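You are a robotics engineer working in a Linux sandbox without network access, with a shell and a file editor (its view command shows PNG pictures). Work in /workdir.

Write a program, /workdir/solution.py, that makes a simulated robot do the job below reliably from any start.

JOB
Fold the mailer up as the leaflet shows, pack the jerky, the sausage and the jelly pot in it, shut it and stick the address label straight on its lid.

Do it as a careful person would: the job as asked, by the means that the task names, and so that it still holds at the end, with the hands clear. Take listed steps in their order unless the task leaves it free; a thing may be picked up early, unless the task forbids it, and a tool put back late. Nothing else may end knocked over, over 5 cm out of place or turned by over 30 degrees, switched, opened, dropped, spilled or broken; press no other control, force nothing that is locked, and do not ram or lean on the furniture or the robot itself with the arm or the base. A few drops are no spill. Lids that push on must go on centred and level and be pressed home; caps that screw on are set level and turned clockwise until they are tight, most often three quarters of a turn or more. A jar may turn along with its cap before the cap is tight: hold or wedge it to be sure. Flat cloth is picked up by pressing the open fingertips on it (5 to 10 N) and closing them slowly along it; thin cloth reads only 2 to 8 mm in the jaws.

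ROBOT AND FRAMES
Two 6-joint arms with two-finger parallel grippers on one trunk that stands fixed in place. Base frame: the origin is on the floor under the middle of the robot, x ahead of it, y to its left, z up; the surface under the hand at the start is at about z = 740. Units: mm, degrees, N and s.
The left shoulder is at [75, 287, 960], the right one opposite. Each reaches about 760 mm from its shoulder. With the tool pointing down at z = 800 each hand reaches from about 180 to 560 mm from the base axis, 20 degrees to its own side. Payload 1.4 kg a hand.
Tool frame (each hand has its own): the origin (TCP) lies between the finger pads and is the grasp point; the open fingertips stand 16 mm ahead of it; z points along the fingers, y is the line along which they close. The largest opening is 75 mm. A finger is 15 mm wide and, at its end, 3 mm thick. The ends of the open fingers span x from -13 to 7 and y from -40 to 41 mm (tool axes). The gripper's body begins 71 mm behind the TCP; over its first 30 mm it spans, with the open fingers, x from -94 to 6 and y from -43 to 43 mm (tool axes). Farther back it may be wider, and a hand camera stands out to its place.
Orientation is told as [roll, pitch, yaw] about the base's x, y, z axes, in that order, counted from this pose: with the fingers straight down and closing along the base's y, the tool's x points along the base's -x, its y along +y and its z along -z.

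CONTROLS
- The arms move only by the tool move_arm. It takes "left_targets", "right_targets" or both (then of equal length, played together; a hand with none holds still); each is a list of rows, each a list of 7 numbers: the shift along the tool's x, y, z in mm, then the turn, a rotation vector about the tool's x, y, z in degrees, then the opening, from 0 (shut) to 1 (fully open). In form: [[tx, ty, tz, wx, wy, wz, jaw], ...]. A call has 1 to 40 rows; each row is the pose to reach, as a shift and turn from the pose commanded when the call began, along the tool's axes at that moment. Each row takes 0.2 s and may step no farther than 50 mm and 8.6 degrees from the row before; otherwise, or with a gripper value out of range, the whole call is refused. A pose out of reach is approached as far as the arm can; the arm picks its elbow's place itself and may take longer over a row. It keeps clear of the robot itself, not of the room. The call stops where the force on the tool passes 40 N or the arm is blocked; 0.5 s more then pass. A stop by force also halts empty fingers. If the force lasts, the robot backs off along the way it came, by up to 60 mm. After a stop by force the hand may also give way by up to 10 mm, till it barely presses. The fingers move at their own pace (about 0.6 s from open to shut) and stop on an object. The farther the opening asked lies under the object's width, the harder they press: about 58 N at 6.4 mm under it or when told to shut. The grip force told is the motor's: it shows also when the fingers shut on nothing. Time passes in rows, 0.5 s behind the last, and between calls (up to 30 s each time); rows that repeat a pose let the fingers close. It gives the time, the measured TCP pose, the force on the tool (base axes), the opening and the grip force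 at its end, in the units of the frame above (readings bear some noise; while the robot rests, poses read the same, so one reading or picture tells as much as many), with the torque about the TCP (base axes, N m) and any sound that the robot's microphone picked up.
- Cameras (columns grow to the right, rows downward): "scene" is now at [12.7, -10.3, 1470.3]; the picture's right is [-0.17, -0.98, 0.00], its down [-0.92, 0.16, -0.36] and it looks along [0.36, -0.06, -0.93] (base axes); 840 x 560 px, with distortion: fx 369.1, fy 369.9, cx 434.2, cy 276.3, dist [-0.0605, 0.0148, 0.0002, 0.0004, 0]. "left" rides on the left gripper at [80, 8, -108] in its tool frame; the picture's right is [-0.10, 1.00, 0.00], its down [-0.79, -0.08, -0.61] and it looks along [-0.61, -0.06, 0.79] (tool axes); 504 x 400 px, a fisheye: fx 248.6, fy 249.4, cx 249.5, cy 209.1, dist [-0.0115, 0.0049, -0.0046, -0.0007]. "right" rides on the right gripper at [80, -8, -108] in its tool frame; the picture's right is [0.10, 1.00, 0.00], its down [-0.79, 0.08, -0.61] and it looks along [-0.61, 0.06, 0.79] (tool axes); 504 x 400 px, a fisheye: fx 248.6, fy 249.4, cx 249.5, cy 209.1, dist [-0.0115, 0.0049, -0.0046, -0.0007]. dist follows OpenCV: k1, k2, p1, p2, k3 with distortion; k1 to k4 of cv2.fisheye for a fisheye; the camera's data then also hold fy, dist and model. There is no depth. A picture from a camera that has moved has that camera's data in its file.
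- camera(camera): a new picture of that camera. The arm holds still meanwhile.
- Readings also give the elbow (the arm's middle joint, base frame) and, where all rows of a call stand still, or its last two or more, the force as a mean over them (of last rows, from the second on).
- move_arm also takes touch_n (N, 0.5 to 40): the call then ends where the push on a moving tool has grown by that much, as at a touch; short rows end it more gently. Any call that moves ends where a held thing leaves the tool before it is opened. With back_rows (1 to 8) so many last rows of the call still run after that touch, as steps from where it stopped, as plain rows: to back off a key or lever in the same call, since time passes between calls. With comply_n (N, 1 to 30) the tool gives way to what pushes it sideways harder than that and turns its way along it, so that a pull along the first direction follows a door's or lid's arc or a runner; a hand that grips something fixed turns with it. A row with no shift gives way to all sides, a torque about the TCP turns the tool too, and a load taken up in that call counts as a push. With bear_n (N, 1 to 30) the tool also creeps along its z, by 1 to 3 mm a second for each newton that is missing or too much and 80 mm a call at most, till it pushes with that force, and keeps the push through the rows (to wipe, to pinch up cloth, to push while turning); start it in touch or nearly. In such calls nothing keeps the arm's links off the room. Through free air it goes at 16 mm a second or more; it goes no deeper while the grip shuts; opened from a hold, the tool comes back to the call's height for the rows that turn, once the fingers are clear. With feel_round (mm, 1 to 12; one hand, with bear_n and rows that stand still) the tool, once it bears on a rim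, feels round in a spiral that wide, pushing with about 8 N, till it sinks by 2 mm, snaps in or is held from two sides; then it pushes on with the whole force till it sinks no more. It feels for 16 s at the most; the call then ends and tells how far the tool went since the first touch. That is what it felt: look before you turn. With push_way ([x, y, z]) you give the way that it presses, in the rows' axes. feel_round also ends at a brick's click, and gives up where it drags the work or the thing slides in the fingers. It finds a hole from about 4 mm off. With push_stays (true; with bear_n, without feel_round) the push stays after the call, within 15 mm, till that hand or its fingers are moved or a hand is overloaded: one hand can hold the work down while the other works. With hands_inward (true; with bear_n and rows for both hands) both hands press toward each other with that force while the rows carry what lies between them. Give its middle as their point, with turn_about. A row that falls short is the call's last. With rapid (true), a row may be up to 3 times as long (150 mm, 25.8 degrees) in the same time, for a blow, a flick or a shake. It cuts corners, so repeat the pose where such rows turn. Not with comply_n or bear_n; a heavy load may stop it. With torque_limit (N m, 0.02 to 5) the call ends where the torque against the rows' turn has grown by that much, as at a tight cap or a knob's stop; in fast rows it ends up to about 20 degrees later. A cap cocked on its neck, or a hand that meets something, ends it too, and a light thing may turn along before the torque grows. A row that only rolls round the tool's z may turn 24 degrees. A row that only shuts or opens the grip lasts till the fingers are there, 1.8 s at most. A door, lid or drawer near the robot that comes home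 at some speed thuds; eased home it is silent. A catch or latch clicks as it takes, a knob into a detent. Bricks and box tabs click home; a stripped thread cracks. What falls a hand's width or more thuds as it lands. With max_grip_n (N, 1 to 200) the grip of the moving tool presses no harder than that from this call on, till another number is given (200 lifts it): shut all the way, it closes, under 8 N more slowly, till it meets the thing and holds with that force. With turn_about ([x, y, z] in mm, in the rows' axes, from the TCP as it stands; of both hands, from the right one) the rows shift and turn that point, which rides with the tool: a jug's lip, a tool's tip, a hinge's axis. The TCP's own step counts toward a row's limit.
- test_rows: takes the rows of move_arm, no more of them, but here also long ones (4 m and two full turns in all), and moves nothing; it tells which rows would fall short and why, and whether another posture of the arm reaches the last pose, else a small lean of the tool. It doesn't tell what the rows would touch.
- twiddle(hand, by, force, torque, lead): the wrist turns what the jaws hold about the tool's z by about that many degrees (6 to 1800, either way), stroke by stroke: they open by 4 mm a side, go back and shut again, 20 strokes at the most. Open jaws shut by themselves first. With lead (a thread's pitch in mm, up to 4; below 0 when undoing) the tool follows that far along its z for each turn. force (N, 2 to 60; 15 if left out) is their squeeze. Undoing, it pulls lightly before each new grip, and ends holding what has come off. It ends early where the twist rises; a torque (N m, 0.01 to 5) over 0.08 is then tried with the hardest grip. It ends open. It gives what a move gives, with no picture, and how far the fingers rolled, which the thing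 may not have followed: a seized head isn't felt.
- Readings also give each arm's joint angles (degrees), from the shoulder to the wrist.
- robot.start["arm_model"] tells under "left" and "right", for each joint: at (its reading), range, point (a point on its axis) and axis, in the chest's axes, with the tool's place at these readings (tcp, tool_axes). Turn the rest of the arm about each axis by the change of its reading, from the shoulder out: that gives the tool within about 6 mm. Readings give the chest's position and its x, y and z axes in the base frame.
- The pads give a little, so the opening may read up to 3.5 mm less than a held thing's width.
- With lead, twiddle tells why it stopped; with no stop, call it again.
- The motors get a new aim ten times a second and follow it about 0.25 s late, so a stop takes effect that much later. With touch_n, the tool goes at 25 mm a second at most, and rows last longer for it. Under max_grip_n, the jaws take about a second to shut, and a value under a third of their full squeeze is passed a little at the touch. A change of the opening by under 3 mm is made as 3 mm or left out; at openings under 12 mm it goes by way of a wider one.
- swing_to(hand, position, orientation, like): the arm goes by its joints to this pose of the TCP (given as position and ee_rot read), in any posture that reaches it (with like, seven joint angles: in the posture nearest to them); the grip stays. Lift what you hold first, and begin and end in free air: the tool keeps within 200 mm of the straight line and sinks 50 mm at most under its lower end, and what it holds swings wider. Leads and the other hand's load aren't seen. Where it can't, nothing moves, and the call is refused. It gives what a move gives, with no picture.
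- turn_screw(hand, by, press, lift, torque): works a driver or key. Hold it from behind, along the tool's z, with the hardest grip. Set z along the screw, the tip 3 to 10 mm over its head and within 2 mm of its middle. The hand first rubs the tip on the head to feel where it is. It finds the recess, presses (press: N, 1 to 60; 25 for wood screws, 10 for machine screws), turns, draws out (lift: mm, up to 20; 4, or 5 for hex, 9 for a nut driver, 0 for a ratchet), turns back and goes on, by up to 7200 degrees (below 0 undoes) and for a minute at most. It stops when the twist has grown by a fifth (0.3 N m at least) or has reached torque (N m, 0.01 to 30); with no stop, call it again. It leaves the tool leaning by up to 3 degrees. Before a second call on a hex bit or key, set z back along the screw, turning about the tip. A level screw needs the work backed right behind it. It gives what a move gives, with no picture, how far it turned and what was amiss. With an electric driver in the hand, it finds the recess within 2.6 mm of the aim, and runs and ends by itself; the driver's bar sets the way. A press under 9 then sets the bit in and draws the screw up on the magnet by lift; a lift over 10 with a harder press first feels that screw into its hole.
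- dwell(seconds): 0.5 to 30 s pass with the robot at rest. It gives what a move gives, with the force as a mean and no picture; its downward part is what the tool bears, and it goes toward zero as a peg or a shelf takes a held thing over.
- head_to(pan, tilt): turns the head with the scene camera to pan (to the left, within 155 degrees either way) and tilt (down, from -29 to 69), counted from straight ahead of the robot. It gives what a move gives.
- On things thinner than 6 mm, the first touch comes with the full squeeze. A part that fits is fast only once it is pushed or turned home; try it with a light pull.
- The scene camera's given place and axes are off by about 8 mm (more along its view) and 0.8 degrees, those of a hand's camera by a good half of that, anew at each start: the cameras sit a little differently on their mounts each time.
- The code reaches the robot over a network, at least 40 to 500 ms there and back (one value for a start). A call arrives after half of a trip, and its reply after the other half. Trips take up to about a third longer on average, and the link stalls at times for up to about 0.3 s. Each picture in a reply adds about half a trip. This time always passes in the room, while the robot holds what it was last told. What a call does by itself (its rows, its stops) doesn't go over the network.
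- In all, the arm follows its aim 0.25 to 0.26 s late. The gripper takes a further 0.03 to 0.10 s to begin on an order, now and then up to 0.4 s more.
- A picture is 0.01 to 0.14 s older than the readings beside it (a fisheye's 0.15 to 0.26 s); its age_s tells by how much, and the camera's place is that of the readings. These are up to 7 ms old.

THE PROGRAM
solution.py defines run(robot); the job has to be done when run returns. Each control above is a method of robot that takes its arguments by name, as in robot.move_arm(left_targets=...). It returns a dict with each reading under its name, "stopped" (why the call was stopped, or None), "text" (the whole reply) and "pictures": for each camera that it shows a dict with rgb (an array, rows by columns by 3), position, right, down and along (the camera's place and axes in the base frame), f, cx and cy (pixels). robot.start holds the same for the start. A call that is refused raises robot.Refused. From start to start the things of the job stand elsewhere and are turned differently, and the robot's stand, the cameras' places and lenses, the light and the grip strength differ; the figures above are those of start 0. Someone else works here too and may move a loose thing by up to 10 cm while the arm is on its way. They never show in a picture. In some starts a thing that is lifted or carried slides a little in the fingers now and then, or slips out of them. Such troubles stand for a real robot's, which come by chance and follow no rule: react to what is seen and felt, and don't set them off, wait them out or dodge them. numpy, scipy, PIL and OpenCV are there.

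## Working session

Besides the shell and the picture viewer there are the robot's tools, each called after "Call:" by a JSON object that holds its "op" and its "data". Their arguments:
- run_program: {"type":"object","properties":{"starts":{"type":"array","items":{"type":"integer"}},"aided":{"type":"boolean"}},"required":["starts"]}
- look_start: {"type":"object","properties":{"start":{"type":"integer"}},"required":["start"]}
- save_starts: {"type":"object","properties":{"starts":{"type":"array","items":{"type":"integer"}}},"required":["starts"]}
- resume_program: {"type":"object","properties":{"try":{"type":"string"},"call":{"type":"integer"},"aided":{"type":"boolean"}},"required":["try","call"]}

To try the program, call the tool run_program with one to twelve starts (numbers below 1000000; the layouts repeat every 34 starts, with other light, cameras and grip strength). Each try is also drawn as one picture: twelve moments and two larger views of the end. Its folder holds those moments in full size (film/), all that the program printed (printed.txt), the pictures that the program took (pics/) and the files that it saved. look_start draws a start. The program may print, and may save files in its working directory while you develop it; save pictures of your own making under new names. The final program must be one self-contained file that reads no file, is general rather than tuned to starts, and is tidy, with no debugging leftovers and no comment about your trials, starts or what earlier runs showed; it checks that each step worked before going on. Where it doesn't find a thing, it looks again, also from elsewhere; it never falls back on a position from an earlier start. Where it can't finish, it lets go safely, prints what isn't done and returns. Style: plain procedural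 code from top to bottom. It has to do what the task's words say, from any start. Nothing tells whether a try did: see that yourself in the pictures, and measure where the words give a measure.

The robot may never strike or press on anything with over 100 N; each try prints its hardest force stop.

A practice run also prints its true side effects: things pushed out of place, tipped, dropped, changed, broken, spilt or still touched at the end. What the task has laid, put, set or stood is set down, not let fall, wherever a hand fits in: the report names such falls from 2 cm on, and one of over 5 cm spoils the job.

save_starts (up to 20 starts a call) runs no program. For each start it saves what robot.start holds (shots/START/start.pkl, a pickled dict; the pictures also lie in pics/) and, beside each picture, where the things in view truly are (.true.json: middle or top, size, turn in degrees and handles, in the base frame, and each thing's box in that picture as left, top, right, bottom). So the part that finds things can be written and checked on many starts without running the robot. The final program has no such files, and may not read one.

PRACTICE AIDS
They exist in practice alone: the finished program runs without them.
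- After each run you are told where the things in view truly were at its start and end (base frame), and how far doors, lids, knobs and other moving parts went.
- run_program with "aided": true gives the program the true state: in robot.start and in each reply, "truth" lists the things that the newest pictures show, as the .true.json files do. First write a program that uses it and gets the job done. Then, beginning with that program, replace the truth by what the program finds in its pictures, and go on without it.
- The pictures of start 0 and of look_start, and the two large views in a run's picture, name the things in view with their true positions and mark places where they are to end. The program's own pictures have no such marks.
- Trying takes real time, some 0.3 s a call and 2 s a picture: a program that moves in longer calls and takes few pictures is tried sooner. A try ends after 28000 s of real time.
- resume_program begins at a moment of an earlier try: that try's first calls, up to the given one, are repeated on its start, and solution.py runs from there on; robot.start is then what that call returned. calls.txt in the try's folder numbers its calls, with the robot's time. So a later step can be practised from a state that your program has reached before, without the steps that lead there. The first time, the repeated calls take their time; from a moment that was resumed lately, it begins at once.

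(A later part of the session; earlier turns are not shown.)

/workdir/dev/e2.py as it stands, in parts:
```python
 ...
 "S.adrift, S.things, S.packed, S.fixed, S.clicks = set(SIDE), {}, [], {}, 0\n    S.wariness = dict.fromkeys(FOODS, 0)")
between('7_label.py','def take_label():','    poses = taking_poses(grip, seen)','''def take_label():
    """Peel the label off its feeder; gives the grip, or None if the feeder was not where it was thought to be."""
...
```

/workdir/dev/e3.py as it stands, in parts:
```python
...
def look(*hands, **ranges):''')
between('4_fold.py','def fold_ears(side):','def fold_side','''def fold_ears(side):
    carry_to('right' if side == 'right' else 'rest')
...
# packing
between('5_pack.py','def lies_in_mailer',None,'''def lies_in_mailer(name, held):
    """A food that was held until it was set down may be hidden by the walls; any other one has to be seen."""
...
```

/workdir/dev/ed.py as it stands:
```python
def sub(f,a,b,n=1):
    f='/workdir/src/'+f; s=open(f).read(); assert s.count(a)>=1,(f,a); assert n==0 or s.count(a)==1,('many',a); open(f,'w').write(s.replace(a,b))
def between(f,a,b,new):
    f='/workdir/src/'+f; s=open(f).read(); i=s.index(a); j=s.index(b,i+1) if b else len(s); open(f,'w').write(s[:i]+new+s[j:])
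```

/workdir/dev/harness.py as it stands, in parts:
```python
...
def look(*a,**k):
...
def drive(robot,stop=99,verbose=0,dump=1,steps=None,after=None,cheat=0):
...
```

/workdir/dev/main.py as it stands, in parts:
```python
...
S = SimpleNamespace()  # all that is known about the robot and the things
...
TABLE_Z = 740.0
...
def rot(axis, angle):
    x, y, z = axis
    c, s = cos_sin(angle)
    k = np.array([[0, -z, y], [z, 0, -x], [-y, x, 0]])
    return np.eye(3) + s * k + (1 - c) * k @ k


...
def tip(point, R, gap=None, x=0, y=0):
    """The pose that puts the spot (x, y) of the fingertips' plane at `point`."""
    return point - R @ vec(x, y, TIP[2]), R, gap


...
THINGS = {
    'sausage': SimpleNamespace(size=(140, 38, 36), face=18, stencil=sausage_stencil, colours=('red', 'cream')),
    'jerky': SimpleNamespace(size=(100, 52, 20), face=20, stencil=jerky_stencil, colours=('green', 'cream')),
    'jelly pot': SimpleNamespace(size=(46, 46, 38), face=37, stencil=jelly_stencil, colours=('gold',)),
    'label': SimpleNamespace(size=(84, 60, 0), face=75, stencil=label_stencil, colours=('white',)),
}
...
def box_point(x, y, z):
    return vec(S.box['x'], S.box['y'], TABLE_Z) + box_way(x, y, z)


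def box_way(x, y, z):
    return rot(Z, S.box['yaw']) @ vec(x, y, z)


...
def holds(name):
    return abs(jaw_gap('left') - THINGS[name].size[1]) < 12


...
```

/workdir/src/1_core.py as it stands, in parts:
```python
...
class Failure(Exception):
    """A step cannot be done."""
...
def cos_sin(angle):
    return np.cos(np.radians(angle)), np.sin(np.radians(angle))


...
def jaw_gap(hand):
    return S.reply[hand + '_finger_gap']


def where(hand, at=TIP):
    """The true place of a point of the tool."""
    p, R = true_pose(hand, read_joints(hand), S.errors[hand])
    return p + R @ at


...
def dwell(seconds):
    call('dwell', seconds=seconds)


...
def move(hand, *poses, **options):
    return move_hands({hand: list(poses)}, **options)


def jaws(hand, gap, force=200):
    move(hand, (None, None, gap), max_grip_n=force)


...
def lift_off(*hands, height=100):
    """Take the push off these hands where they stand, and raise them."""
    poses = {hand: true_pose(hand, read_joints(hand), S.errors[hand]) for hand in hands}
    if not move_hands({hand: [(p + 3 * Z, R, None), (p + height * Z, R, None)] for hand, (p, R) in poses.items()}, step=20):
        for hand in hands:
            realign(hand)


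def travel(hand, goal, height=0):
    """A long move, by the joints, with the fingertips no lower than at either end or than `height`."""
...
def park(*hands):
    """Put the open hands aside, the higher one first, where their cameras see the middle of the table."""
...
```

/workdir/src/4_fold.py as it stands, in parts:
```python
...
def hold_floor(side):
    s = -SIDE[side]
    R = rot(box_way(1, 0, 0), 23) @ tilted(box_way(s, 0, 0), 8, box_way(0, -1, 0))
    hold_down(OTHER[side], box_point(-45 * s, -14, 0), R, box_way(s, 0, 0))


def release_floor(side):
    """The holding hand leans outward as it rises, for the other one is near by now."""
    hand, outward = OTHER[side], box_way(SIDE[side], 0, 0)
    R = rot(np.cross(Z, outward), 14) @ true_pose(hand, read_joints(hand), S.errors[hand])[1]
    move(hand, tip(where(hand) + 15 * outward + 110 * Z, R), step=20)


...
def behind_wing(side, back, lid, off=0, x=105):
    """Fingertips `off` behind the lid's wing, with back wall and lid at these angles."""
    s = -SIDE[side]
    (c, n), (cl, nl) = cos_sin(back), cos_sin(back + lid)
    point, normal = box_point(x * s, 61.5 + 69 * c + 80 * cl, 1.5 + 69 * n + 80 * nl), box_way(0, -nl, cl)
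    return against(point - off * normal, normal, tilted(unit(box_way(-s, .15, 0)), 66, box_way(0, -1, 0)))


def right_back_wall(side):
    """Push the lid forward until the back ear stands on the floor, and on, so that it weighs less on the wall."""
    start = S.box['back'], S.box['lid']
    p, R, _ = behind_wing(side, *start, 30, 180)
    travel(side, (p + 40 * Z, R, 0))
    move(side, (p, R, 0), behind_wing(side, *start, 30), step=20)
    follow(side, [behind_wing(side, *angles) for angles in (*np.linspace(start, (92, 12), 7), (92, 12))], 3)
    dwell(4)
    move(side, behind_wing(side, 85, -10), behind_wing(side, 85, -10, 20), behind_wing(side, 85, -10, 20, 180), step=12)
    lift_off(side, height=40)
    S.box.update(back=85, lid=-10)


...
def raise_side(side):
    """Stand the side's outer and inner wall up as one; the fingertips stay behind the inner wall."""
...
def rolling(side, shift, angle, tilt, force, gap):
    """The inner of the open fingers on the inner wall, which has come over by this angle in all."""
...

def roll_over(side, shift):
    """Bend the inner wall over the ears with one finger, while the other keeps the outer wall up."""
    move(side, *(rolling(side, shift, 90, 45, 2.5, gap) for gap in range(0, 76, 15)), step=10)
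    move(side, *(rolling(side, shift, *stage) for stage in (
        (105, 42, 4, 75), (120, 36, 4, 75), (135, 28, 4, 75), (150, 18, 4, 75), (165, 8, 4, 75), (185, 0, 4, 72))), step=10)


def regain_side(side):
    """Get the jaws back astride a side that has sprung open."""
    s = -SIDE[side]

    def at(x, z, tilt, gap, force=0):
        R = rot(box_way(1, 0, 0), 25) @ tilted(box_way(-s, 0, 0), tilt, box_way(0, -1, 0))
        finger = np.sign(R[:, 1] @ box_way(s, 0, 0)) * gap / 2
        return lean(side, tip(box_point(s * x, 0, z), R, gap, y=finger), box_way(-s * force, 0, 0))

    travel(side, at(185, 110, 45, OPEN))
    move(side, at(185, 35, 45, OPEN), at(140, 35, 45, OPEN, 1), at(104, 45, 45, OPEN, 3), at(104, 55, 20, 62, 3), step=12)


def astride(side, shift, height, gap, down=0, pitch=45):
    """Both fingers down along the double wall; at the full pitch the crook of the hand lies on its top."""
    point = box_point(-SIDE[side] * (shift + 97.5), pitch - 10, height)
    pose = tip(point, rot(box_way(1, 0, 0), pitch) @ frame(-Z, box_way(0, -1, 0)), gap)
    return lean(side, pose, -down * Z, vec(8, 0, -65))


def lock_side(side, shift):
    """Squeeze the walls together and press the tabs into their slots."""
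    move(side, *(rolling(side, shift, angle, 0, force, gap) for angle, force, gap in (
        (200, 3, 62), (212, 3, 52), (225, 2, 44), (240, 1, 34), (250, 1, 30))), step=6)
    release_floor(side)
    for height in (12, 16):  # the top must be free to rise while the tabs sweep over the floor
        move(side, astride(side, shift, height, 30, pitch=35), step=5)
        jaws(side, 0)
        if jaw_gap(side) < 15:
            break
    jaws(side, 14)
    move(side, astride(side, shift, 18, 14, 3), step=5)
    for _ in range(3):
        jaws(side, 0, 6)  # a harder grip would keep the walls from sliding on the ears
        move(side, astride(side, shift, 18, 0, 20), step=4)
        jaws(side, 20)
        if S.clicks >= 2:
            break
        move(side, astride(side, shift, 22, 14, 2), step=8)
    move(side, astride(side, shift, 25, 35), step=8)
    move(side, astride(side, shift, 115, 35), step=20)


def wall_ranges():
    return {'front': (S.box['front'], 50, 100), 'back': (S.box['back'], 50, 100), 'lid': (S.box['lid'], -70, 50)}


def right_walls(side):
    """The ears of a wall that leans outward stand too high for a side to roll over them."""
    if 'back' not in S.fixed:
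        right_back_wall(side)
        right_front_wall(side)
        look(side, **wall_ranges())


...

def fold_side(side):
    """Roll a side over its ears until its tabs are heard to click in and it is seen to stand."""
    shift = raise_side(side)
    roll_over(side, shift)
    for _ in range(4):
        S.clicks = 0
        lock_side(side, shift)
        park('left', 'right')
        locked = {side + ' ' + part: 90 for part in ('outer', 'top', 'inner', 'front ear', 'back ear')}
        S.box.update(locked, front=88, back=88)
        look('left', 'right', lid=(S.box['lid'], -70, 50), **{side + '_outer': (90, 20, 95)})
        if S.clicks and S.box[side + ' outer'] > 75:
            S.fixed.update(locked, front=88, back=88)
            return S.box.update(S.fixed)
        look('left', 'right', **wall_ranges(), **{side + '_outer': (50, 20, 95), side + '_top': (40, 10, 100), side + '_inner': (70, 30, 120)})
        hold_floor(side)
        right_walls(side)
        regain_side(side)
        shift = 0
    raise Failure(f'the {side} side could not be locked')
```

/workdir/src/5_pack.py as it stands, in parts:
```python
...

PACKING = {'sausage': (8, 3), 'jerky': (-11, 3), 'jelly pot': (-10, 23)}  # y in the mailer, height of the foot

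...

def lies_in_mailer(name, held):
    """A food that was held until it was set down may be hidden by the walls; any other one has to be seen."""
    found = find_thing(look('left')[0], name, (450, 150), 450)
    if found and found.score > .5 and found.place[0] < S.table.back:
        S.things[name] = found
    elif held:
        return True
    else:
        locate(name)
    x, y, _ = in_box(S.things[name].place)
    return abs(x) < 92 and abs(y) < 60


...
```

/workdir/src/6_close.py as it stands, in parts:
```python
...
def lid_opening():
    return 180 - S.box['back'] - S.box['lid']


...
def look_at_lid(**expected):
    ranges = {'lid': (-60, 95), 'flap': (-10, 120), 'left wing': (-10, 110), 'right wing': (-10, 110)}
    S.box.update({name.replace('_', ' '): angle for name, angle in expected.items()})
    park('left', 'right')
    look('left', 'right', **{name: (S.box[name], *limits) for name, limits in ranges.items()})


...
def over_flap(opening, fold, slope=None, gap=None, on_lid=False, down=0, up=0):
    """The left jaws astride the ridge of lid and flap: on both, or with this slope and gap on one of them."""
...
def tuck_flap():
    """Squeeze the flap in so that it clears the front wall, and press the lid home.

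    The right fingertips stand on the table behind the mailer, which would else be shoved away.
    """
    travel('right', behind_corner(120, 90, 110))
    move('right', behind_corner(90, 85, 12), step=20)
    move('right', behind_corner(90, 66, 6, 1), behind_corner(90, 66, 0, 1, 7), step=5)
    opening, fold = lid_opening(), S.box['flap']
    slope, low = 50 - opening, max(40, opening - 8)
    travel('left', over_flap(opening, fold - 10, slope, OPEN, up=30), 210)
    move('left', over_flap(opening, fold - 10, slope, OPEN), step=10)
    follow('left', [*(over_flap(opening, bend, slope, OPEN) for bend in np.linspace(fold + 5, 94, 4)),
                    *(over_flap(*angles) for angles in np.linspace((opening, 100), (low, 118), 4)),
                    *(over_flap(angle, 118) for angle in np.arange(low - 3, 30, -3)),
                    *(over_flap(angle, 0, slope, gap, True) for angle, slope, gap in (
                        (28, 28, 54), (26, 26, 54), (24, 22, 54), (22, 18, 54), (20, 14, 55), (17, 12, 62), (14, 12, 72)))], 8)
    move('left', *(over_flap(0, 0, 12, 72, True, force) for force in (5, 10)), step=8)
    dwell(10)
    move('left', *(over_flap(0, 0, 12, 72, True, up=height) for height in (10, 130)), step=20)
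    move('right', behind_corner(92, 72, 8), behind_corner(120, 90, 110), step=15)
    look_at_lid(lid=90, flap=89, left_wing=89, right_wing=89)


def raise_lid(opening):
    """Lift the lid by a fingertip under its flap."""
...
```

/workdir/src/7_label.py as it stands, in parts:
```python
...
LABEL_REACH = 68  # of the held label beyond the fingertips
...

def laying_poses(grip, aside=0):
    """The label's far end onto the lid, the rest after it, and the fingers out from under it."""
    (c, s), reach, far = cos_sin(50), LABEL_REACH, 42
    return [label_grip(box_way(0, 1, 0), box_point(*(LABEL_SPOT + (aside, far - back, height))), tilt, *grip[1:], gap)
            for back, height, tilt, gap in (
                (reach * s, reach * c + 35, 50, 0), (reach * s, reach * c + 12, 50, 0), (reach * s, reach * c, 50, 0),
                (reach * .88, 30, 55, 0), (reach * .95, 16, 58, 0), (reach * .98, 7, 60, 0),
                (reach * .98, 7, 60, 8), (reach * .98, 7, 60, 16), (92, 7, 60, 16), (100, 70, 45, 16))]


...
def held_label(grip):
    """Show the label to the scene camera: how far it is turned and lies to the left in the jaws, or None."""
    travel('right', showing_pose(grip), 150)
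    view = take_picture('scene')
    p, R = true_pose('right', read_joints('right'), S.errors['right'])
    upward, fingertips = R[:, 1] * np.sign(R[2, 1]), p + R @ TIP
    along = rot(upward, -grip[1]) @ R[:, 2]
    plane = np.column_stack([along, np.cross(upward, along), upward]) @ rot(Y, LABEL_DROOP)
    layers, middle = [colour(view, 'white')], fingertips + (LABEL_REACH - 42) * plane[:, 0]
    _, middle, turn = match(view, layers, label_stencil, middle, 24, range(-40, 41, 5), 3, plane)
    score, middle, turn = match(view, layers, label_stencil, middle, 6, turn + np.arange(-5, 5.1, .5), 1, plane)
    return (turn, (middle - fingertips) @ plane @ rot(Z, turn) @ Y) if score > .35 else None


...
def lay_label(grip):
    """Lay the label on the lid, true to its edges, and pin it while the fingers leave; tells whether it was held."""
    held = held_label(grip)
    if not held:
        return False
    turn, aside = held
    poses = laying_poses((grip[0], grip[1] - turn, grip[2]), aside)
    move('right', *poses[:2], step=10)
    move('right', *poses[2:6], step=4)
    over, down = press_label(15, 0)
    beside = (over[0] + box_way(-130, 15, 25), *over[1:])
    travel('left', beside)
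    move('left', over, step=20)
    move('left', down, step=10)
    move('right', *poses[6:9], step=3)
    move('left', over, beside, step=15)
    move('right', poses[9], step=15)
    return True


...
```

```bash
cd /workdir/dev; cat > e5.py <<'E'
from ed import *
between('5_pack.py','PACKING =','def lies_in_mailer','''# The fingertips' place in the mailer, and how far the hand leans to its front to get near the back wall.
PACKING = {'sausage': ((-8, 34, 15), 20), 'jerky': ((0, -11, 11), 0), 'jelly pot': ((0, -10, 38), 0)}


def put_in(name, R):
    """Set the food in the left hand down in the mailer; tells whether it was still held then."""
    place, leaning = box_point(*PACKING[name][0]), rot(box_way(1, 0, 0), PACKING[name][1])
    camera_side = R[:, 0] @ rot(Z, S.box['yaw'])
    R = rot(Z, 180 - np.degrees(np.arctan2(camera_side[1], camera_side[0]))) @ R

    def at(lift, off=0):
        return tip(place + off + lift * leaning @ Z, leaning @ R)

    way_in = [tip(box_point(-190, -60, 130), R), tip(box_point(0, -50, 130), R), at(80, box_way(0, -8, 20))]
    travel('left', way_in[0])
    if not holds(name):
        return False
    move('left', *way_in[1:], at(45))
    off = .7 * (place + 45 * leaning @ Z - where('left')) * (1, 1, 0)
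    move('left', at(0, off), step=10)
    if where('left')[2] > place[2] + 9:  # a finger stands on what is in there: come down in front of it
        move('left', at(40), at(40, box_way(0, -9, 0)), at(0, box_way(0, -9, 0)), at(0, off), step=10)
    held = holds(name)
    jaws('left', THINGS[name].size[1] + 9)
    move('left', at(55), step=15)
    move('left', *way_in[::-1])
    return held


''')
sub('4_fold.py',"""    move(side, behind_wing(side, 85, -10), behind_wing(side, 85, -10, 20), behind_wing(side, 85, -10, 20, 180), step=12)
    lift_off(side, height=40)
""","""    move(side, behind_wing(side, 85, -10), behind_wing(side, 85, -10, 20), behind_wing(side, 85, -10, 20, 185), step=12)
    move(side, behind_wing(side, 85, -10, -80, 195))
""")
between('4_fold.py','def roll_over','def regain_side','''def roll_over(side, shift):
    """Bend the inner wall over the ears with one finger, while the other keeps the outer wall up."""
    move(side, *(rolling(side, shift, 90, 45, 2.5, gap) for gap in range(0, 76, 15)), step=10)
    move(side, *(rolling(side, shift, *stage) for stage in (
        (105, 42, 4, 75), (120, 36, 4, 75), (135, 28, 4, 75), (150, 18, 4, 75), (165, 8, 4, 75), (185, 0, 4, 72))), step=10)


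def roll_down(side, shift):
    move(side, *(rolling(side, shift, angle, 0, force, gap) for angle, force, gap in (
        (200, 3, 62), (212, 3, 52), (225, 2, 44), (240, 1, 34), (250, 1, 30))), step=6)
    release_floor(side)


''')
between('4_fold.py','def lock_side','def wall_ranges','''def lock_side(side, shift):
    """Squeeze the walls together and press the tabs into their slots."""
    for height in (12, 16):  # the top must be free to rise while the tabs sweep over the floor
        move(side, astride(side, shift, height, 30, pitch=35), step=5)
        jaws(side, 0)
        if jaw_gap(side) < 15:
            break
    jaws(side, 14)
    move(side, astride(side, shift, 18, 14, 3), step=5)
    for _ in range(5):
        jaws(side, 0, 40)
        jaws(side, 0, 6)  # a harder grip would keep the walls from sliding on the ears
        move(side, astride(side, shift, 18, 0, 20), step=4)
        jaws(side, 20)
        move(side, astride(side, shift, 22, 14, 2), step=8)
        if S.clicks >= 2:
            break
    move(side, astride(side, shift, 25, 35), step=8)
    move(side, astride(side, shift, 115, 35), step=20)


''')
between('4_fold.py','def fold_side',None,'''def fold_side(side):
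    """Roll a side over its ears until its tabs are heard to click in and it is seen to stand."""
    shift = raise_side(side)
    roll_over(side, shift)
    S.clicks = 0
    roll_down(side, shift)
    for _ in range(4):
        lock_side(side, shift)
        park('left', 'right')
        locked = {side + ' ' + part: 90 for part in ('outer', 'top', 'inner', 'front ear', 'back ear')}
        S.box.update(locked, front=88, back=88)
        look('left', 'right', lid=(S.box['lid'], -70, 50), **{side + '_outer': (90, 20, 95)})
        standing = S.box[side + ' outer'] > 75
        if S.clicks and standing:
            S.fixed.update(locked, front=88, back=88)
            return S.box.update(S.fixed)
        shift = S.clicks = 0
        sprung = {side + ' outer': (50, 20, 95), side + ' top': (40, 10, 100), side + ' inner': (70, 30, 120)}
        look('left', 'right', **wall_ranges(), **{} if standing else sprung)
        hold_floor(side)
        right_walls(side)
        if standing:
            release_floor(side)
            travel(side, astride(side, 0, 115, 50, pitch=35))
            move(side, astride(side, 0, 20, 50, pitch=35), step=15)
        else:
            regain_side(side)
            roll_down(side, 0)
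    raise Failure(f'the {side} side could not be locked')


''')
sub('6_close.py',"""    dwell(10)
    move('left', *(over_flap(0, 0, 12, 72, True, up=height)""","""    dwell(10)
    blocked = 68 < where('left')[2] - TABLE_Z < 82
    move('left', *(over_flap(0, 0, 12, 72, True, up=height)""")
sub('6_close.py',"""    look_at_lid(lid=90, flap=89, left_wing=89, right_wing=89)
""","""    look_at_lid(lid=90, flap=89, left_wing=89, right_wing=89)
    if blocked and lid_opening() < 20:
        raise Failure('something in the mailer keeps its lid from going down')
""")
sub('7_label.py','''def laying_poses(grip, aside=0):
    """The label's far end onto the lid, the rest after it, and the fingers out from under it."""
    (c, s), reach, far = cos_sin(50), LABEL_REACH, 42
''','''def laying_poses(grip, reach=LABEL_REACH, aside=0):
    """The label's far end onto the lid, the rest after it, and the fingers out from under it."""
    (c, s), far = cos_sin(50), 40
''')
sub('7_label.py','''how far it is turned and lies to the left in the jaws, or None."""''','''how far it is turned, reaches out and lies to the left, or None."""''')
sub('7_label.py','''    return (turn, (middle - fingertips) @ plane @ rot(Z, turn) @ Y) if score > .35 else None''','''    ahead, aside, _ = (middle - fingertips) @ plane @ rot(Z, turn)
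    return (turn, np.clip(ahead + 42, 60, 80), aside) if score > .35 else None''')
sub('7_label.py','''    turn, aside = held
    poses = laying_poses((grip[0], grip[1] - turn, grip[2]), aside)''','''    turn, reach, aside = held
    poses = laying_poses((grip[0], grip[1] - turn, grip[2]), reach, aside)''')
E
python e5.py; python build.py; python -c "import main"; cat > ../solution.py <<'E'
import sys; sys.path.insert(0,'/workdir/dev')
from harness import *
from harness import drive
def run(robot):
    t=robot.start['time']
    if t<500: drive(robot,stop=5,verbose=1)
    elif t<800: drive(robot,stop=8)
    else: drive(robot)
E
```

```text
(no output)
```

Call:
{"op": "resume_program", "data": {"try": "111_start29", "call": 328, "aided": true}}

```text
start 29: the program ran to its end; ended at 722 s after 63 calls; force stops 0; side effects: none; picture: runs/112_start29/film.png
truly, at the start (base frame, mm): mailer middle [411.0, 31.0, 741.0], turned -69.0 degrees; jerky middle [549.0, 353.0, 750.0], turned 26.0 degrees; mailer inside top [415.0, 32.0, 743.0], turned -69.0 degrees; sausage middle [537.0, 462.0, 758.0], turned 24.0 degrees; jelly pot middle [286.0, 416.0, 759.0], turned 128.0 degrees; address label middle [557.0, -286.0, 815.0], turned -74.0 degrees; mailer left inner wall middle [337.0, 228.0, 741.0], turned to 0.0 degrees (shut 90.0, open 0.0); mailer left wall top middle [350.0, 193.0, 741.0], turned to 0.0 degrees (shut 90.0, open 0.0); mailer front wall middle [322.0, -3.0, 741.0], turned to 0.0 degrees (shut 90.0, open 0.0); mailer left outer wall middle [363.0, 158.0, 741.0], turned to 0.0 degrees (shut 90.0, open 0.0); mailer right front ear middle [367.0, -119.0, 741.0], turned to -0.0 degrees (shut 90.0, open 0.0); mailer left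 back ear middle [456.0, 181.0, 741.0], turned to 0.0 degrees (shut 90.0, open 0.0); mailer left front ear middle [279.0, 114.0, 741.0], turned to -0.0 degrees (shut 90.0, open 0.0); mailer right outer wall middle [459.0, -96.0, 741.0], turned to 0.0 degrees (shut 90.0, open 0.0); mailer right wall top middle [473.0, -131.0, 741.0], turned to 0.0 degrees (shut 90.0, open 0.0); mailer left lid wing middle [549.0, 206.0, 741.0], turned to 0.0 degrees (shut 90.0, open 0.0)
truly, at the end (base frame, mm): mailer middle [396.0, 160.0, 741.0], turned -90.0 degrees; jerky middle [307.0, 544.0, 750.0], turned 70.0 degrees; mailer inside top [400.0, 160.0, 743.0], turned -90.0 degrees; sausage middle [449.0, 539.0, 758.0], turned -6.0 degrees; jelly pot middle [286.0, 416.0, 759.0], turned 128.0 degrees; address label middle [557.0, -286.0, 815.0], turned -74.0 degrees; mailer left lid wing middle [475.0, 275.0, 869.0], turned to 0.0 degrees (shut 90.0, open 0.0); mailer left front ear middle [329.0, 284.0, 774.0], turned to -8.9 degrees (shut 90.0, open 0.0); mailer left inner wall middle [396.0, 370.0, 743.0], turned to 0.7 degrees (shut 90.0, open 0.0); mailer left wall top middle [396.0, 333.0, 742.0], turned to 0.7 degrees (shut 90.0, open 0.0); mailer left back ear middle [464.0, 284.0, 774.0], turned to -10.5 degrees (shut 90.0, open 0.0); mailer tuck flap middle [497.0, 160.0, 957.0], turned to -1.3 degrees (shut 90.0, open 0.0); mailer left outer wall middle [396.0, 295.0, 742.0], turned to 0.3 degrees (shut 90.0, open 0.0); mailer lid middle [475.0, 160.0, 869.0], turned to -11.1 degrees (shut 90.0, open 0.0); mailer front wall middle [333.0, 159.0, 776.0], turned to 87.6 degrees (shut 90.0, open 0.0); mailer back wall middle [459.0, 160.0, 776.0], turned to 87.5 degrees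 (shut 90.0, open 0.0)
truly, parts that move: mailer left inner wall turns from 90 (shut) to 0 (open) degrees: 0 at the start, 0 to 0.7 on the way, 0.7 at the end; mailer left wall top turns from 90 (shut) to 0 (open) degrees: 0 at the start, 0 to 0.7 on the way, 0.7 at the end; mailer front wall turns from 90 (shut) to 0 (open) degrees: 0 at the start, 0 to 144 on the way, 87.6 at the end; mailer left outer wall turns from 90 (shut) to 0 (open) degrees: 0 at the start, 0 to 0.3 on the way, 0.3 at the end; mailer right front ear turns from 90 (shut) to 0 (open) degrees: -0 at the start, -21.1 to 149.2 on the way, 89.5 at the end; mailer left back ear turns from 90 (shut) to 0 (open) degrees: 0 at the start, -24.1 to 0 on the way, -10.5 at the end; mailer left front ear turns from 90 (shut) to 0 (open) degrees: -0 at the start, -21.1 to 0.1 on the way, -8.9 at the end; mailer right outer wall turns from 90 (shut) to 0 (open) degrees: 0 at the start, 0 to 90.4 on the way, 89.6 at the end
checkpoint 0.1 7 328
7@328 8@391 real 168s
```

Call:
{"op": "resume_program", "data": {"try": "111_start5", "call": 201, "aided": true}}

```text
start 5: the program ran to its end; ended at 516 s after 61 calls; force stops 0; side effects: none; picture: runs/113_start5/film.png
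truly, at the start (base frame, mm): mailer middle [406.0, -83.0, 741.0], turned -65.0 degrees; jerky middle [456.0, 217.0, 750.0], turned 117.0 degrees; mailer inside top [410.0, -81.0, 743.0], turned -65.0 degrees; sausage middle [351.0, 306.0, 758.0], turned 87.0 degrees; jelly pot middle [439.0, 452.0, 759.0], turned -22.0 degrees; address label middle [381.0, -388.0, 815.0], turned -119.0 degrees; mailer front wall middle [319.0, -123.0, 741.0], turned to 0.0 degrees (shut 90.0, open 0.0); mailer left inner wall middle [318.0, 108.0, 741.0], turned to 0.0 degrees (shut 90.0, open 0.0); mailer left wall top middle [333.0, 75.0, 741.0], turned to 0.0 degrees (shut 90.0, open 0.0); mailer left front ear middle [268.0, -9.0, 741.0], turned to -0.0 degrees (shut 90.0, open 0.0); mailer right front ear middle [372.0, -236.0, 741.0], turned to -0.0 degrees (shut 90.0, open 0.0); mailer left outer wall middle [349.0, 40.0, 741.0], turned to 0.0 degrees (shut 90.0, open 0.0); mailer left back ear middle [440.0, 70.0, 741.0], turned to 0.0 degrees (shut 90.0, open 0.0); mailer right outer wall middle [463.0, -206.0, 741.0], turned to 0.0 degrees (shut 90.0, open 0.0); mailer left lid wing middle [531.0, 102.0, 741.0], turned to 0.0 degrees (shut 90.0, open 0.0); mailer back wall middle [493.0, -43.0, 741.0], turned to -0.0 degrees (shut 90.0, open 0.0)
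truly, at the end (base frame, mm): mailer middle [375.0, -32.0, 741.0], turned -4.0 degrees; jerky middle [453.0, 545.0, 750.0], turned 179.0 degrees; mailer inside top [375.0, -28.0, 743.0], turned -4.0 degrees; sausage middle [291.0, 389.0, 758.0], turned 86.0 degrees; jelly pot middle [333.0, 530.0, 759.0], turned 8.0 degrees; address label middle [381.0, -388.0, 815.0], turned -119.0 degrees; label feeder middle [417.0, -408.0, 777.0], turned -119.0 degrees; mailer tuck flap middle [387.0, 141.0, 923.0], turned to -1.4 degrees (shut 90.0, open 0.0); mailer lid middle [383.0, 82.0, 855.0], turned to -29.7 degrees (shut 90.0, open 0.0); mailer left lid wing middle [268.0, 90.0, 855.0], turned to 0.0 degrees (shut 90.0, open 0.0); mailer front wall middle [370.0, -95.0, 776.0], turned to 86.2 degrees (shut 90.0, open 0.0); mailer right lid wing middle [498.0, 74.0, 855.0], turned to 0.0 degrees (shut 90.0, open 0.0); mailer left front ear middle [246.0, -92.0, 774.0], turned to -10.6 degrees (shut 90.0, open 0.0); mailer right front ear middle [494.0, -109.0, 774.0], turned to -10.6 degrees (shut 90.0, open 0.0); mailer left back ear middle [256.0, 50.0, 773.0], turned to -10.8 degrees (shut 90.0, open 0.0); mailer back wall middle [379.0, 36.0, 776.0], turned to 79.1 degrees (shut 90.0, open 0.0)
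truly, parts that move: mailer front wall turns from 90 (shut) to 0 (open) degrees: 0 at the start, 0 to 145.2 on the way, 86.2 at the end; mailer left inner wall turns from 90 (shut) to 0 (open) degrees: 0 at the start, 0 to 0 on the way, -0 at the end; mailer left wall top turns from 90 (shut) to 0 (open) degrees: 0 at the start, 0 to 0 on the way, 0 at the end; mailer left front ear turns from 90 (shut) to 0 (open) degrees: -0 at the start, -24.1 to -0 on the way, -10.6 at the end; mailer right front ear turns from 90 (shut) to 0 (open) degrees: -0 at the start, -24.1 to -0 on the way, -10.6 at the end; mailer left outer wall turns from 90 (shut) to 0 (open) degrees: 0 at the start, 0 to 0.1 on the way, 0.1 at the end; mailer left back ear turns from 90 (shut) to 0 (open) degrees: 0 at the start, -24.2 to 0.1 on the way, -10.8 at the end; mailer right outer wall turns from 90 (shut) to 0 (open) degrees: 0 at the start, 0 to 0 on the way, 0 at the end
checkpoint 2.0 4 201
4@201 5@262 real 187s
```

Call:
{"op": "resume_program", "data": {"try": "111_start30", "call": 516, "aided": true}}

```text
start 30: the program ran to its end; ended at 1648 s after 240 calls; force stops 0; side effects: none; picture: runs/114_start30/film.png
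truly, at the start (base frame, mm): mailer middle [371.0, 23.0, 741.0], turned -133.0 degrees; jerky middle [276.0, 424.0, 750.0], turned -130.0 degrees; mailer inside top [374.0, 20.0, 743.0], turned -133.0 degrees; sausage middle [525.0, 344.0, 758.0], turned -144.0 degrees; jelly pot middle [234.0, 243.0, 759.0], turned -102.0 degrees; address label middle [241.0, -356.0, 815.0], turned -102.0 degrees; label feeder middle [281.0, -365.0, 777.0], turned -102.0 degrees; mailer left front ear middle [388.0, 179.0, 741.0], turned to -0.0 degrees (shut 90.0, open 0.0); mailer front wall middle [302.0, 88.0, 741.0], turned to 0.0 degrees (shut 90.0, open 0.0); mailer left outer wall middle [464.0, 122.0, 741.0], turned to 0.0 degrees (shut 90.0, open 0.0); mailer left wall top middle [490.0, 149.0, 741.0], turned to 0.0 degrees (shut 90.0, open 0.0); mailer left inner wall middle [515.0, 176.0, 741.0], turned to 0.0 degrees (shut 90.0, open 0.0); mailer right lid wing middle [432.0, -192.0, 741.0], turned to 0.0 degrees (shut 90.0, open 0.0); mailer right back ear middle [355.0, -133.0, 741.0], turned to 0.0 degrees (shut 90.0, open 0.0); mailer right front ear middle [217.0, -4.0, 741.0], turned to -0.0 degrees (shut 90.0, open 0.0); mailer right inner wall middle [228.0, -131.0, 741.0], turned to 0.0 degrees (shut 90.0, open 0.0)
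truly, at the end (base frame, mm): address label middle [223.0, -448.0, 815.0], turned -101.0 degrees; label feeder middle [263.0, -456.0, 777.0], turned -101.0 degrees; mailer right wall top middle [482.0, -120.0, 811.0], turned to 89.6 degrees (shut 90.0, open 0.0); mailer right outer wall middle [482.0, -123.0, 776.0], turned to 89.6 degrees (shut 90.0, open 0.0); mailer right inner wall middle [482.0, -116.0, 777.0], turned to 89.8 degrees (shut 90.0, open 0.0); mailer left wall top middle [473.0, 75.0, 810.0], turned to 94.6 degrees (shut 90.0, open 0.0); mailer left outer wall middle [473.0, 78.0, 776.0], turned to 89.6 degrees (shut 90.0, open 0.0); mailer left inner wall middle [473.0, 71.0, 776.0], turned to 84.8 degrees (shut 90.0, open 0.0); mailer front wall middle [416.0, -25.0, 776.0], turned to 89.8 degrees (shut 90.0, open 0.0); mailer lid middle [478.0, -22.0, 808.0], turned to 91.5 degrees (shut 90.0, open 0.0); leaflet middle [750.0, 291.0, 873.0], turned -86.0 degrees; mailer back wall middle [539.0, -20.0, 776.0], turned to 90.6 degrees (shut 90.0, open 0.0)
truly, parts that move: mailer left front ear turns from 90 (shut) to 0 (open) degrees: -0 at the start, -22.9 to 153.1 on the way, 89.6 at the end; mailer front wall turns from 90 (shut) to 0 (open) degrees: 0 at the start, 0 to 144.7 on the way, 89.8 at the end; mailer left outer wall turns from 90 (shut) to 0 (open) degrees: 0 at the start, 0 to 90.3 on the way, 89.6 at the end; mailer left wall top turns from 90 (shut) to 0 (open) degrees: 0 at the start, 0 to 99.3 on the way, 94.6 at the end; mailer left inner wall turns from 90 (shut) to 0 (open) degrees: 0 at the start, 0 to 106.6 on the way, 84.8 at the end; mailer right lid wing turns from 90 (shut) to 0 (open) degrees: 0 at the start,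 0 to 118.4 on the way, 89.1 at the end; mailer right back ear turns from 90 (shut) to 0 (open) degrees: 0 at the start, -19.3 to 146.2 on the way, 89.5 at the end; mailer right front ear turns from 90 (shut) to 0 (open) degrees: -0 at the start, -22.9 to 149.5 on the way, 89.5 at the end
checkpoint 2.3 10 516
10@516 11@534 12@573 13@591 14@612 15@632 16@680 FAILURE the label could not be brought to the lid real 728s
```

```bash
cd /workdir; grep "lock_side\|release_fl\|LOOK" runs/112_start29/log.txt | cut -c1-150; echo; sed -n '/== 10/,/== 13/p' runs/114_start30/log.txt | cut -c1-170; sed -n '/== 16/,$p' runs/114_start30/log.txt | grep -v slide_feeder | cut -c1-200
```

```text
  364 LOOK raise_side:1515 d0.007 0.6s err -12.1,1.1,0.2 B=79/83 lid=-4/-10 rfe=84/89 ro=85/87 rt=2/6 ri=12/6
  368 release_floo:1447 M386,155,0 y-87 t0 lid=-10 l[-57 -19 111]g0
  369 lock_side:1570 M388,155,0 y-87 t0 ri=65 r[90 26 21]g30
  370 lock_side:1571 M397,170,2 y-90 t1 rt=71 ri=109 r[86 28 22]g9
  371 lock_side:1574 M397,168,0 y-90 t0 rt=69 r[89 27 17]g14
  372 lock_side:1575 M398,166,0 y-91 t0 r[90 36 25]g14
  373 lock_side:1577 rt=67 ri=113 r[89 36 25]g8
  376 lock_side:1580 M398,166,7 y-90 t3 rt=70 ri=108 r[87 31 18]g20
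  377 lock_side:1581 M397,164,0 y-90 t0 r[90 36 25]g14
  378 lock_side:1577 ri=110 r[91 37 25]g8
  381 lock_side:1580 M397,164,9 y-90 t5 rt=89 ri=92 r[89 30 16]g20 heard:click, click
  382 lock_side:1581 M396,160,0 y-90 t0 F=88 B=87 rt=90 ri=89 r[94 34 23]g14
  391 LOOK fold_side:1628 d0.005 0.7s err -10.9,-0.9,0.3 lid=-11/-11 ro=98/90 ri=92/89

== 10 packing the sausage call 516 t1068 real 0
  519 find sausage left 0.75 err [-5.  1.] 0
  523 pick:1049 sausa477,472,56 y171 t1 l[-497  95  48]g36
  524 put_in:1664 sausa320,163,132 y91 t1 l[-189 -61 125]g36
  525 put_in:1667 sausa394,-17,59 y90 t21 l[-8 15 55]g36
  526 put_in:1669 sausa411,-17,22 y89 t20 l[-8 33 16]g36
  527 put_in:1673 sausa407,-17,21 y90 t36 l[-7 34 15]g47
  534 LOOK lies_in_mail:1681 d0.000 0.2s err -7.0,-0.8,-0.0 lid=-7/-10 lt=90/95 li=90/85
  534 find sausage scene 0.75 err [-6. -3.] 0
== 11 packing the jerky call 534 t1106 real 53
  537 find jerky left 0.73 err [-10.  -2.] 0
  544 find jerky left 0.72 err [-9. -2.] -0
  547 find jerky left 0.73 err [-9. -2.] -0
  554 find jerky left 0.73 err [-9. -2.] -0
  557 find jerky left 0.73 err [-9. -3.] -0
  561 pick:1049 jerky274,424,56 y-130 t0 l[-444 -114  53]g52
  562 put_in:1664 jerky322,159,129 y91 t0 l[-189 -60 125]g52
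  563 put_in:1667 jerky370,-33,59 y90 t1 l[ 3 -11 57]g52
  564 put_in:1669 jerky369,-32,41 y90 t5 l[ 2 -12 34]g52
  565 put_in:1671 jerky364,-29,38 y90 t4 l[ -1 -16 32]g52
  566 put_in:1673 jerky364,-29,13 y90 t0 l[ 1 -12 31]g60
  573 LOOK lies_in_mail:1681 d0.000 0.2s err -6.6,-0.3,-0.3 lid=-7/-10 lt=90/95 li=90/85
  573 find jerky scene None
== 12 packing the jelly pot call 573 t1177 real 144
  576 find jelly pot left 0.98 err [-9.  2.] -0
  580 pick:1049 jelly235,532,62 y-103 t1 l[-557 -152  57]g45
  581 put_in:1664 jelly321,161,131 y-153 t1 l[-190 -62 126]g45
  582 put_in:1667 jelly368,-29,87 y-153 t1 l[ 1 -11 83]g45
  583 put_in:1669 jelly370,-29,42 y-153 t1 l[ 2 -11 39]g45
  591 LOOK lies_in_mail:1681 d0.000 0.2s err -6.6,-0.3,-0.3 lid=-7/-10 lt=90/95 li=90/85
  591 find jelly pot scene 0.88 err [ 1. -1.] -0
== 13 folding in the wings of the lid call 591 t1213 real 182
== 16 sticking the label on call 680 t1438 real 530
  687 LOOK push_mailer_:1935 d0.000 0.1s err 70.3,4.8,2.7 lt=90/95 li=90/85
  688 find label scene 0.87 err [-7. -2.] 0
  708 find label scene 0.76 err [-6.9 -1. ] 0
  710 take_label:2016  r[ 408 -299 136]g45 right hand out of reach, approached as far as the arm can:row 2 (row 2: the arm would meet the robot's body; short by 11.0 mm and 0.0 degrees)
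  713 find label right 0.69 err [-3.9  3. ] -1
  714 take_label:2026  r[ 406 -299 133]g45 right hand out of reach, approached as far as the arm can:row 1 (row 1: the arm would meet the robot's body; short by 5.0 mm and 0.0 degrees)
  held (45, 45, 1) None
  723 take_label:2016  r[ 403 -296 136]g45 right hand out of reach, approached as far as the arm can:row 2 (row 2: the arm would meet the robot's body; short by 13.0 mm and 0.0 degrees)
  726 find label right 0.66 err [-3.9  3. ] -1
  727 take_label:2026  r[ 403 -296 136]g45 right hand out of reach, approached as far as the arm can:row 1 (row 1: the arm would meet the robot's body; short by 9.0 mm and 0.0 degrees)
  729 take_label:2027  r[ 403 -296 136]g45 right hand out of reach, approached as far as the arm can:row 1 (row 1: the arm would meet the robot's body; short by 4.0 mm and 0.0 degrees)
  held (45, 45, 1) None
  736 take_label:2016  r[ 404 -296 135]g45 right hand out of reach, approached as far as the arm can:row 2 (row 2: the arm would meet the robot's body; short by 11.0 mm and 0.0 degrees)
  739 find label right 0.66 err [-3.9  3. ] -1
  740 take_label:2026  r[ 403 -296 136]g45 right hand out of reach, approached as far as the arm can:row 1 (row 1: the arm would meet the robot's body; short by 9.0 mm and 0.0 degrees)
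  held (45, 45, 1) None
  749 take_label:2016  r[ 402 -297 137]g45 right hand out of reach, approached as far as the arm can:row 2 (row 2: the arm would meet the robot's body; short by 12.0 mm and 0.0 degrees)
  752 find label right 0.65 err [-3.9  3. ] -1
  755 find label scene 0.76 err [-6.9 -1. ] 0
FAILURE the label could not be brought to the lid
```

```bash
cd /workdir; grep -v felt runs/113_start5/log.txt | cut -c1-110 | head -48
```

```text
== 4 folding up the back wall call 201 t386 real 0
  202 hold_down:1235  r[ 1 -25 112]g0
  203 hold_down:1237  r[ 1 -23 29]g0
  204 hold_down:1238  r[ 0 -25  4]g0
  205 hold_down:1243  r[ 0 -25  3]g0
  206 hook:1301  l[ 0 334 92]g0
  207 hook:1302  l[ 2 335 19]g0
  208 hook:1303  l[ 1 332 -1]g0
  209 hook:1305  l[ -1 333  2]g0
  210 creep_to_edg:1281  l[ -1 329  1]g0
  211 creep_to_edg:1288  l[ -1 327  1]g0
  212 creep_to_edg:1288  l[ 0 323  1]g0
  213 creep_to_edg:1288  l[ 0 320  1]g0
  214 creep_to_edg:1288  l[ 0 317  1]g0
  215 creep_to_edg:1288  l[ 0 315  1]g0
  216 creep_to_edg:1288  l[ 0 314  1]g0
  217 creep_to_edg:1288  l[ 0 314  1]g0
  218 creep_to_edg:1288  l[ 0 314  0]g0
  219 creep_to_edg:1290  l[ 0 314  0]g0
  220 hook:1307 B=4 lid=4 l[ 0 312 34]g0
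  221 hook:1308 B=0 lid=-0 l[ 0 325 35]g0
  222 creep_to_edg:1281  l[ 1 324  4]g0
  223 creep_to_edg:1288  l[ 1 324  3]g0
  224 creep_to_edg:1288  l[ 1 324  2]g0
  225 creep_to_edg:1288  l[ 1 325  1]g0
  226 creep_to_edg:1288  l[ 1 322  0]g0
  227 creep_to_edg:1288  l[ 0 319  0]g0
  228 creep_to_edg:1288  l[ 0 316  0]g0
  229 creep_to_edg:1288  l[ 1 315  0]g0
  230 creep_to_edg:1288  l[ 1 315  0]g0
  231 creep_to_edg:1288  l[ 1 315  0]g0
  232 creep_to_edg:1288  l[ 0 314  0]g0
  233 creep_to_edg:1290  l[ 1 314  0]g0
  234 hook:1313 B=5 lid=5 l[ -1 309 35]g0
  235 hook:1314 B=11 lid=11 tf=4 l[ 0 296 85]g0
  236 fold_back_wa:1373 B=65 lid=9 tf=-1 l[ 0 110 129]g0
  237 fold_back_wa:1375 B=84 lid=0 l[-3 68 51]g0
  240 LOOK fold_back_wa:1376 d0.020 0.6s err 3.2,-4.9,-0.3 B=84/84 rfe=-15/-11
  241 overbend:1321 B=91 l[ 0 61 57]g0
  242 overbend:1321 B=95 l[-2 57 55]g0
  243 overbend:1321 B=105 l[ 1 47 58]g0
  244 overbend:1321 B=108 lid=-4 l[ 1 45 51]g0
  245 overbend:1321 B=114 lid=-12 l[ 2 40 48]g0
  246 overbend:1321 M375,-30,0 y-4 t0 B=122 lid=-24 l[ 2 31 45]g0
  247 overbend:1321 B=133 lid=-40 l[ 1 23 39]g0
  248 overbend:1321 B=137 lid=-44 lbe=-3 rbe=-3 l[ 1 20 37]g0
  249 overbend:1323 B=140 lid=-49 lbe=-8 rbe=-8 l[ 1 16 35]g0
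  250 overbend:1323 B=142 lid=-51 lbe=-14 rbe=-14 l[ 1 15 33]g0
```

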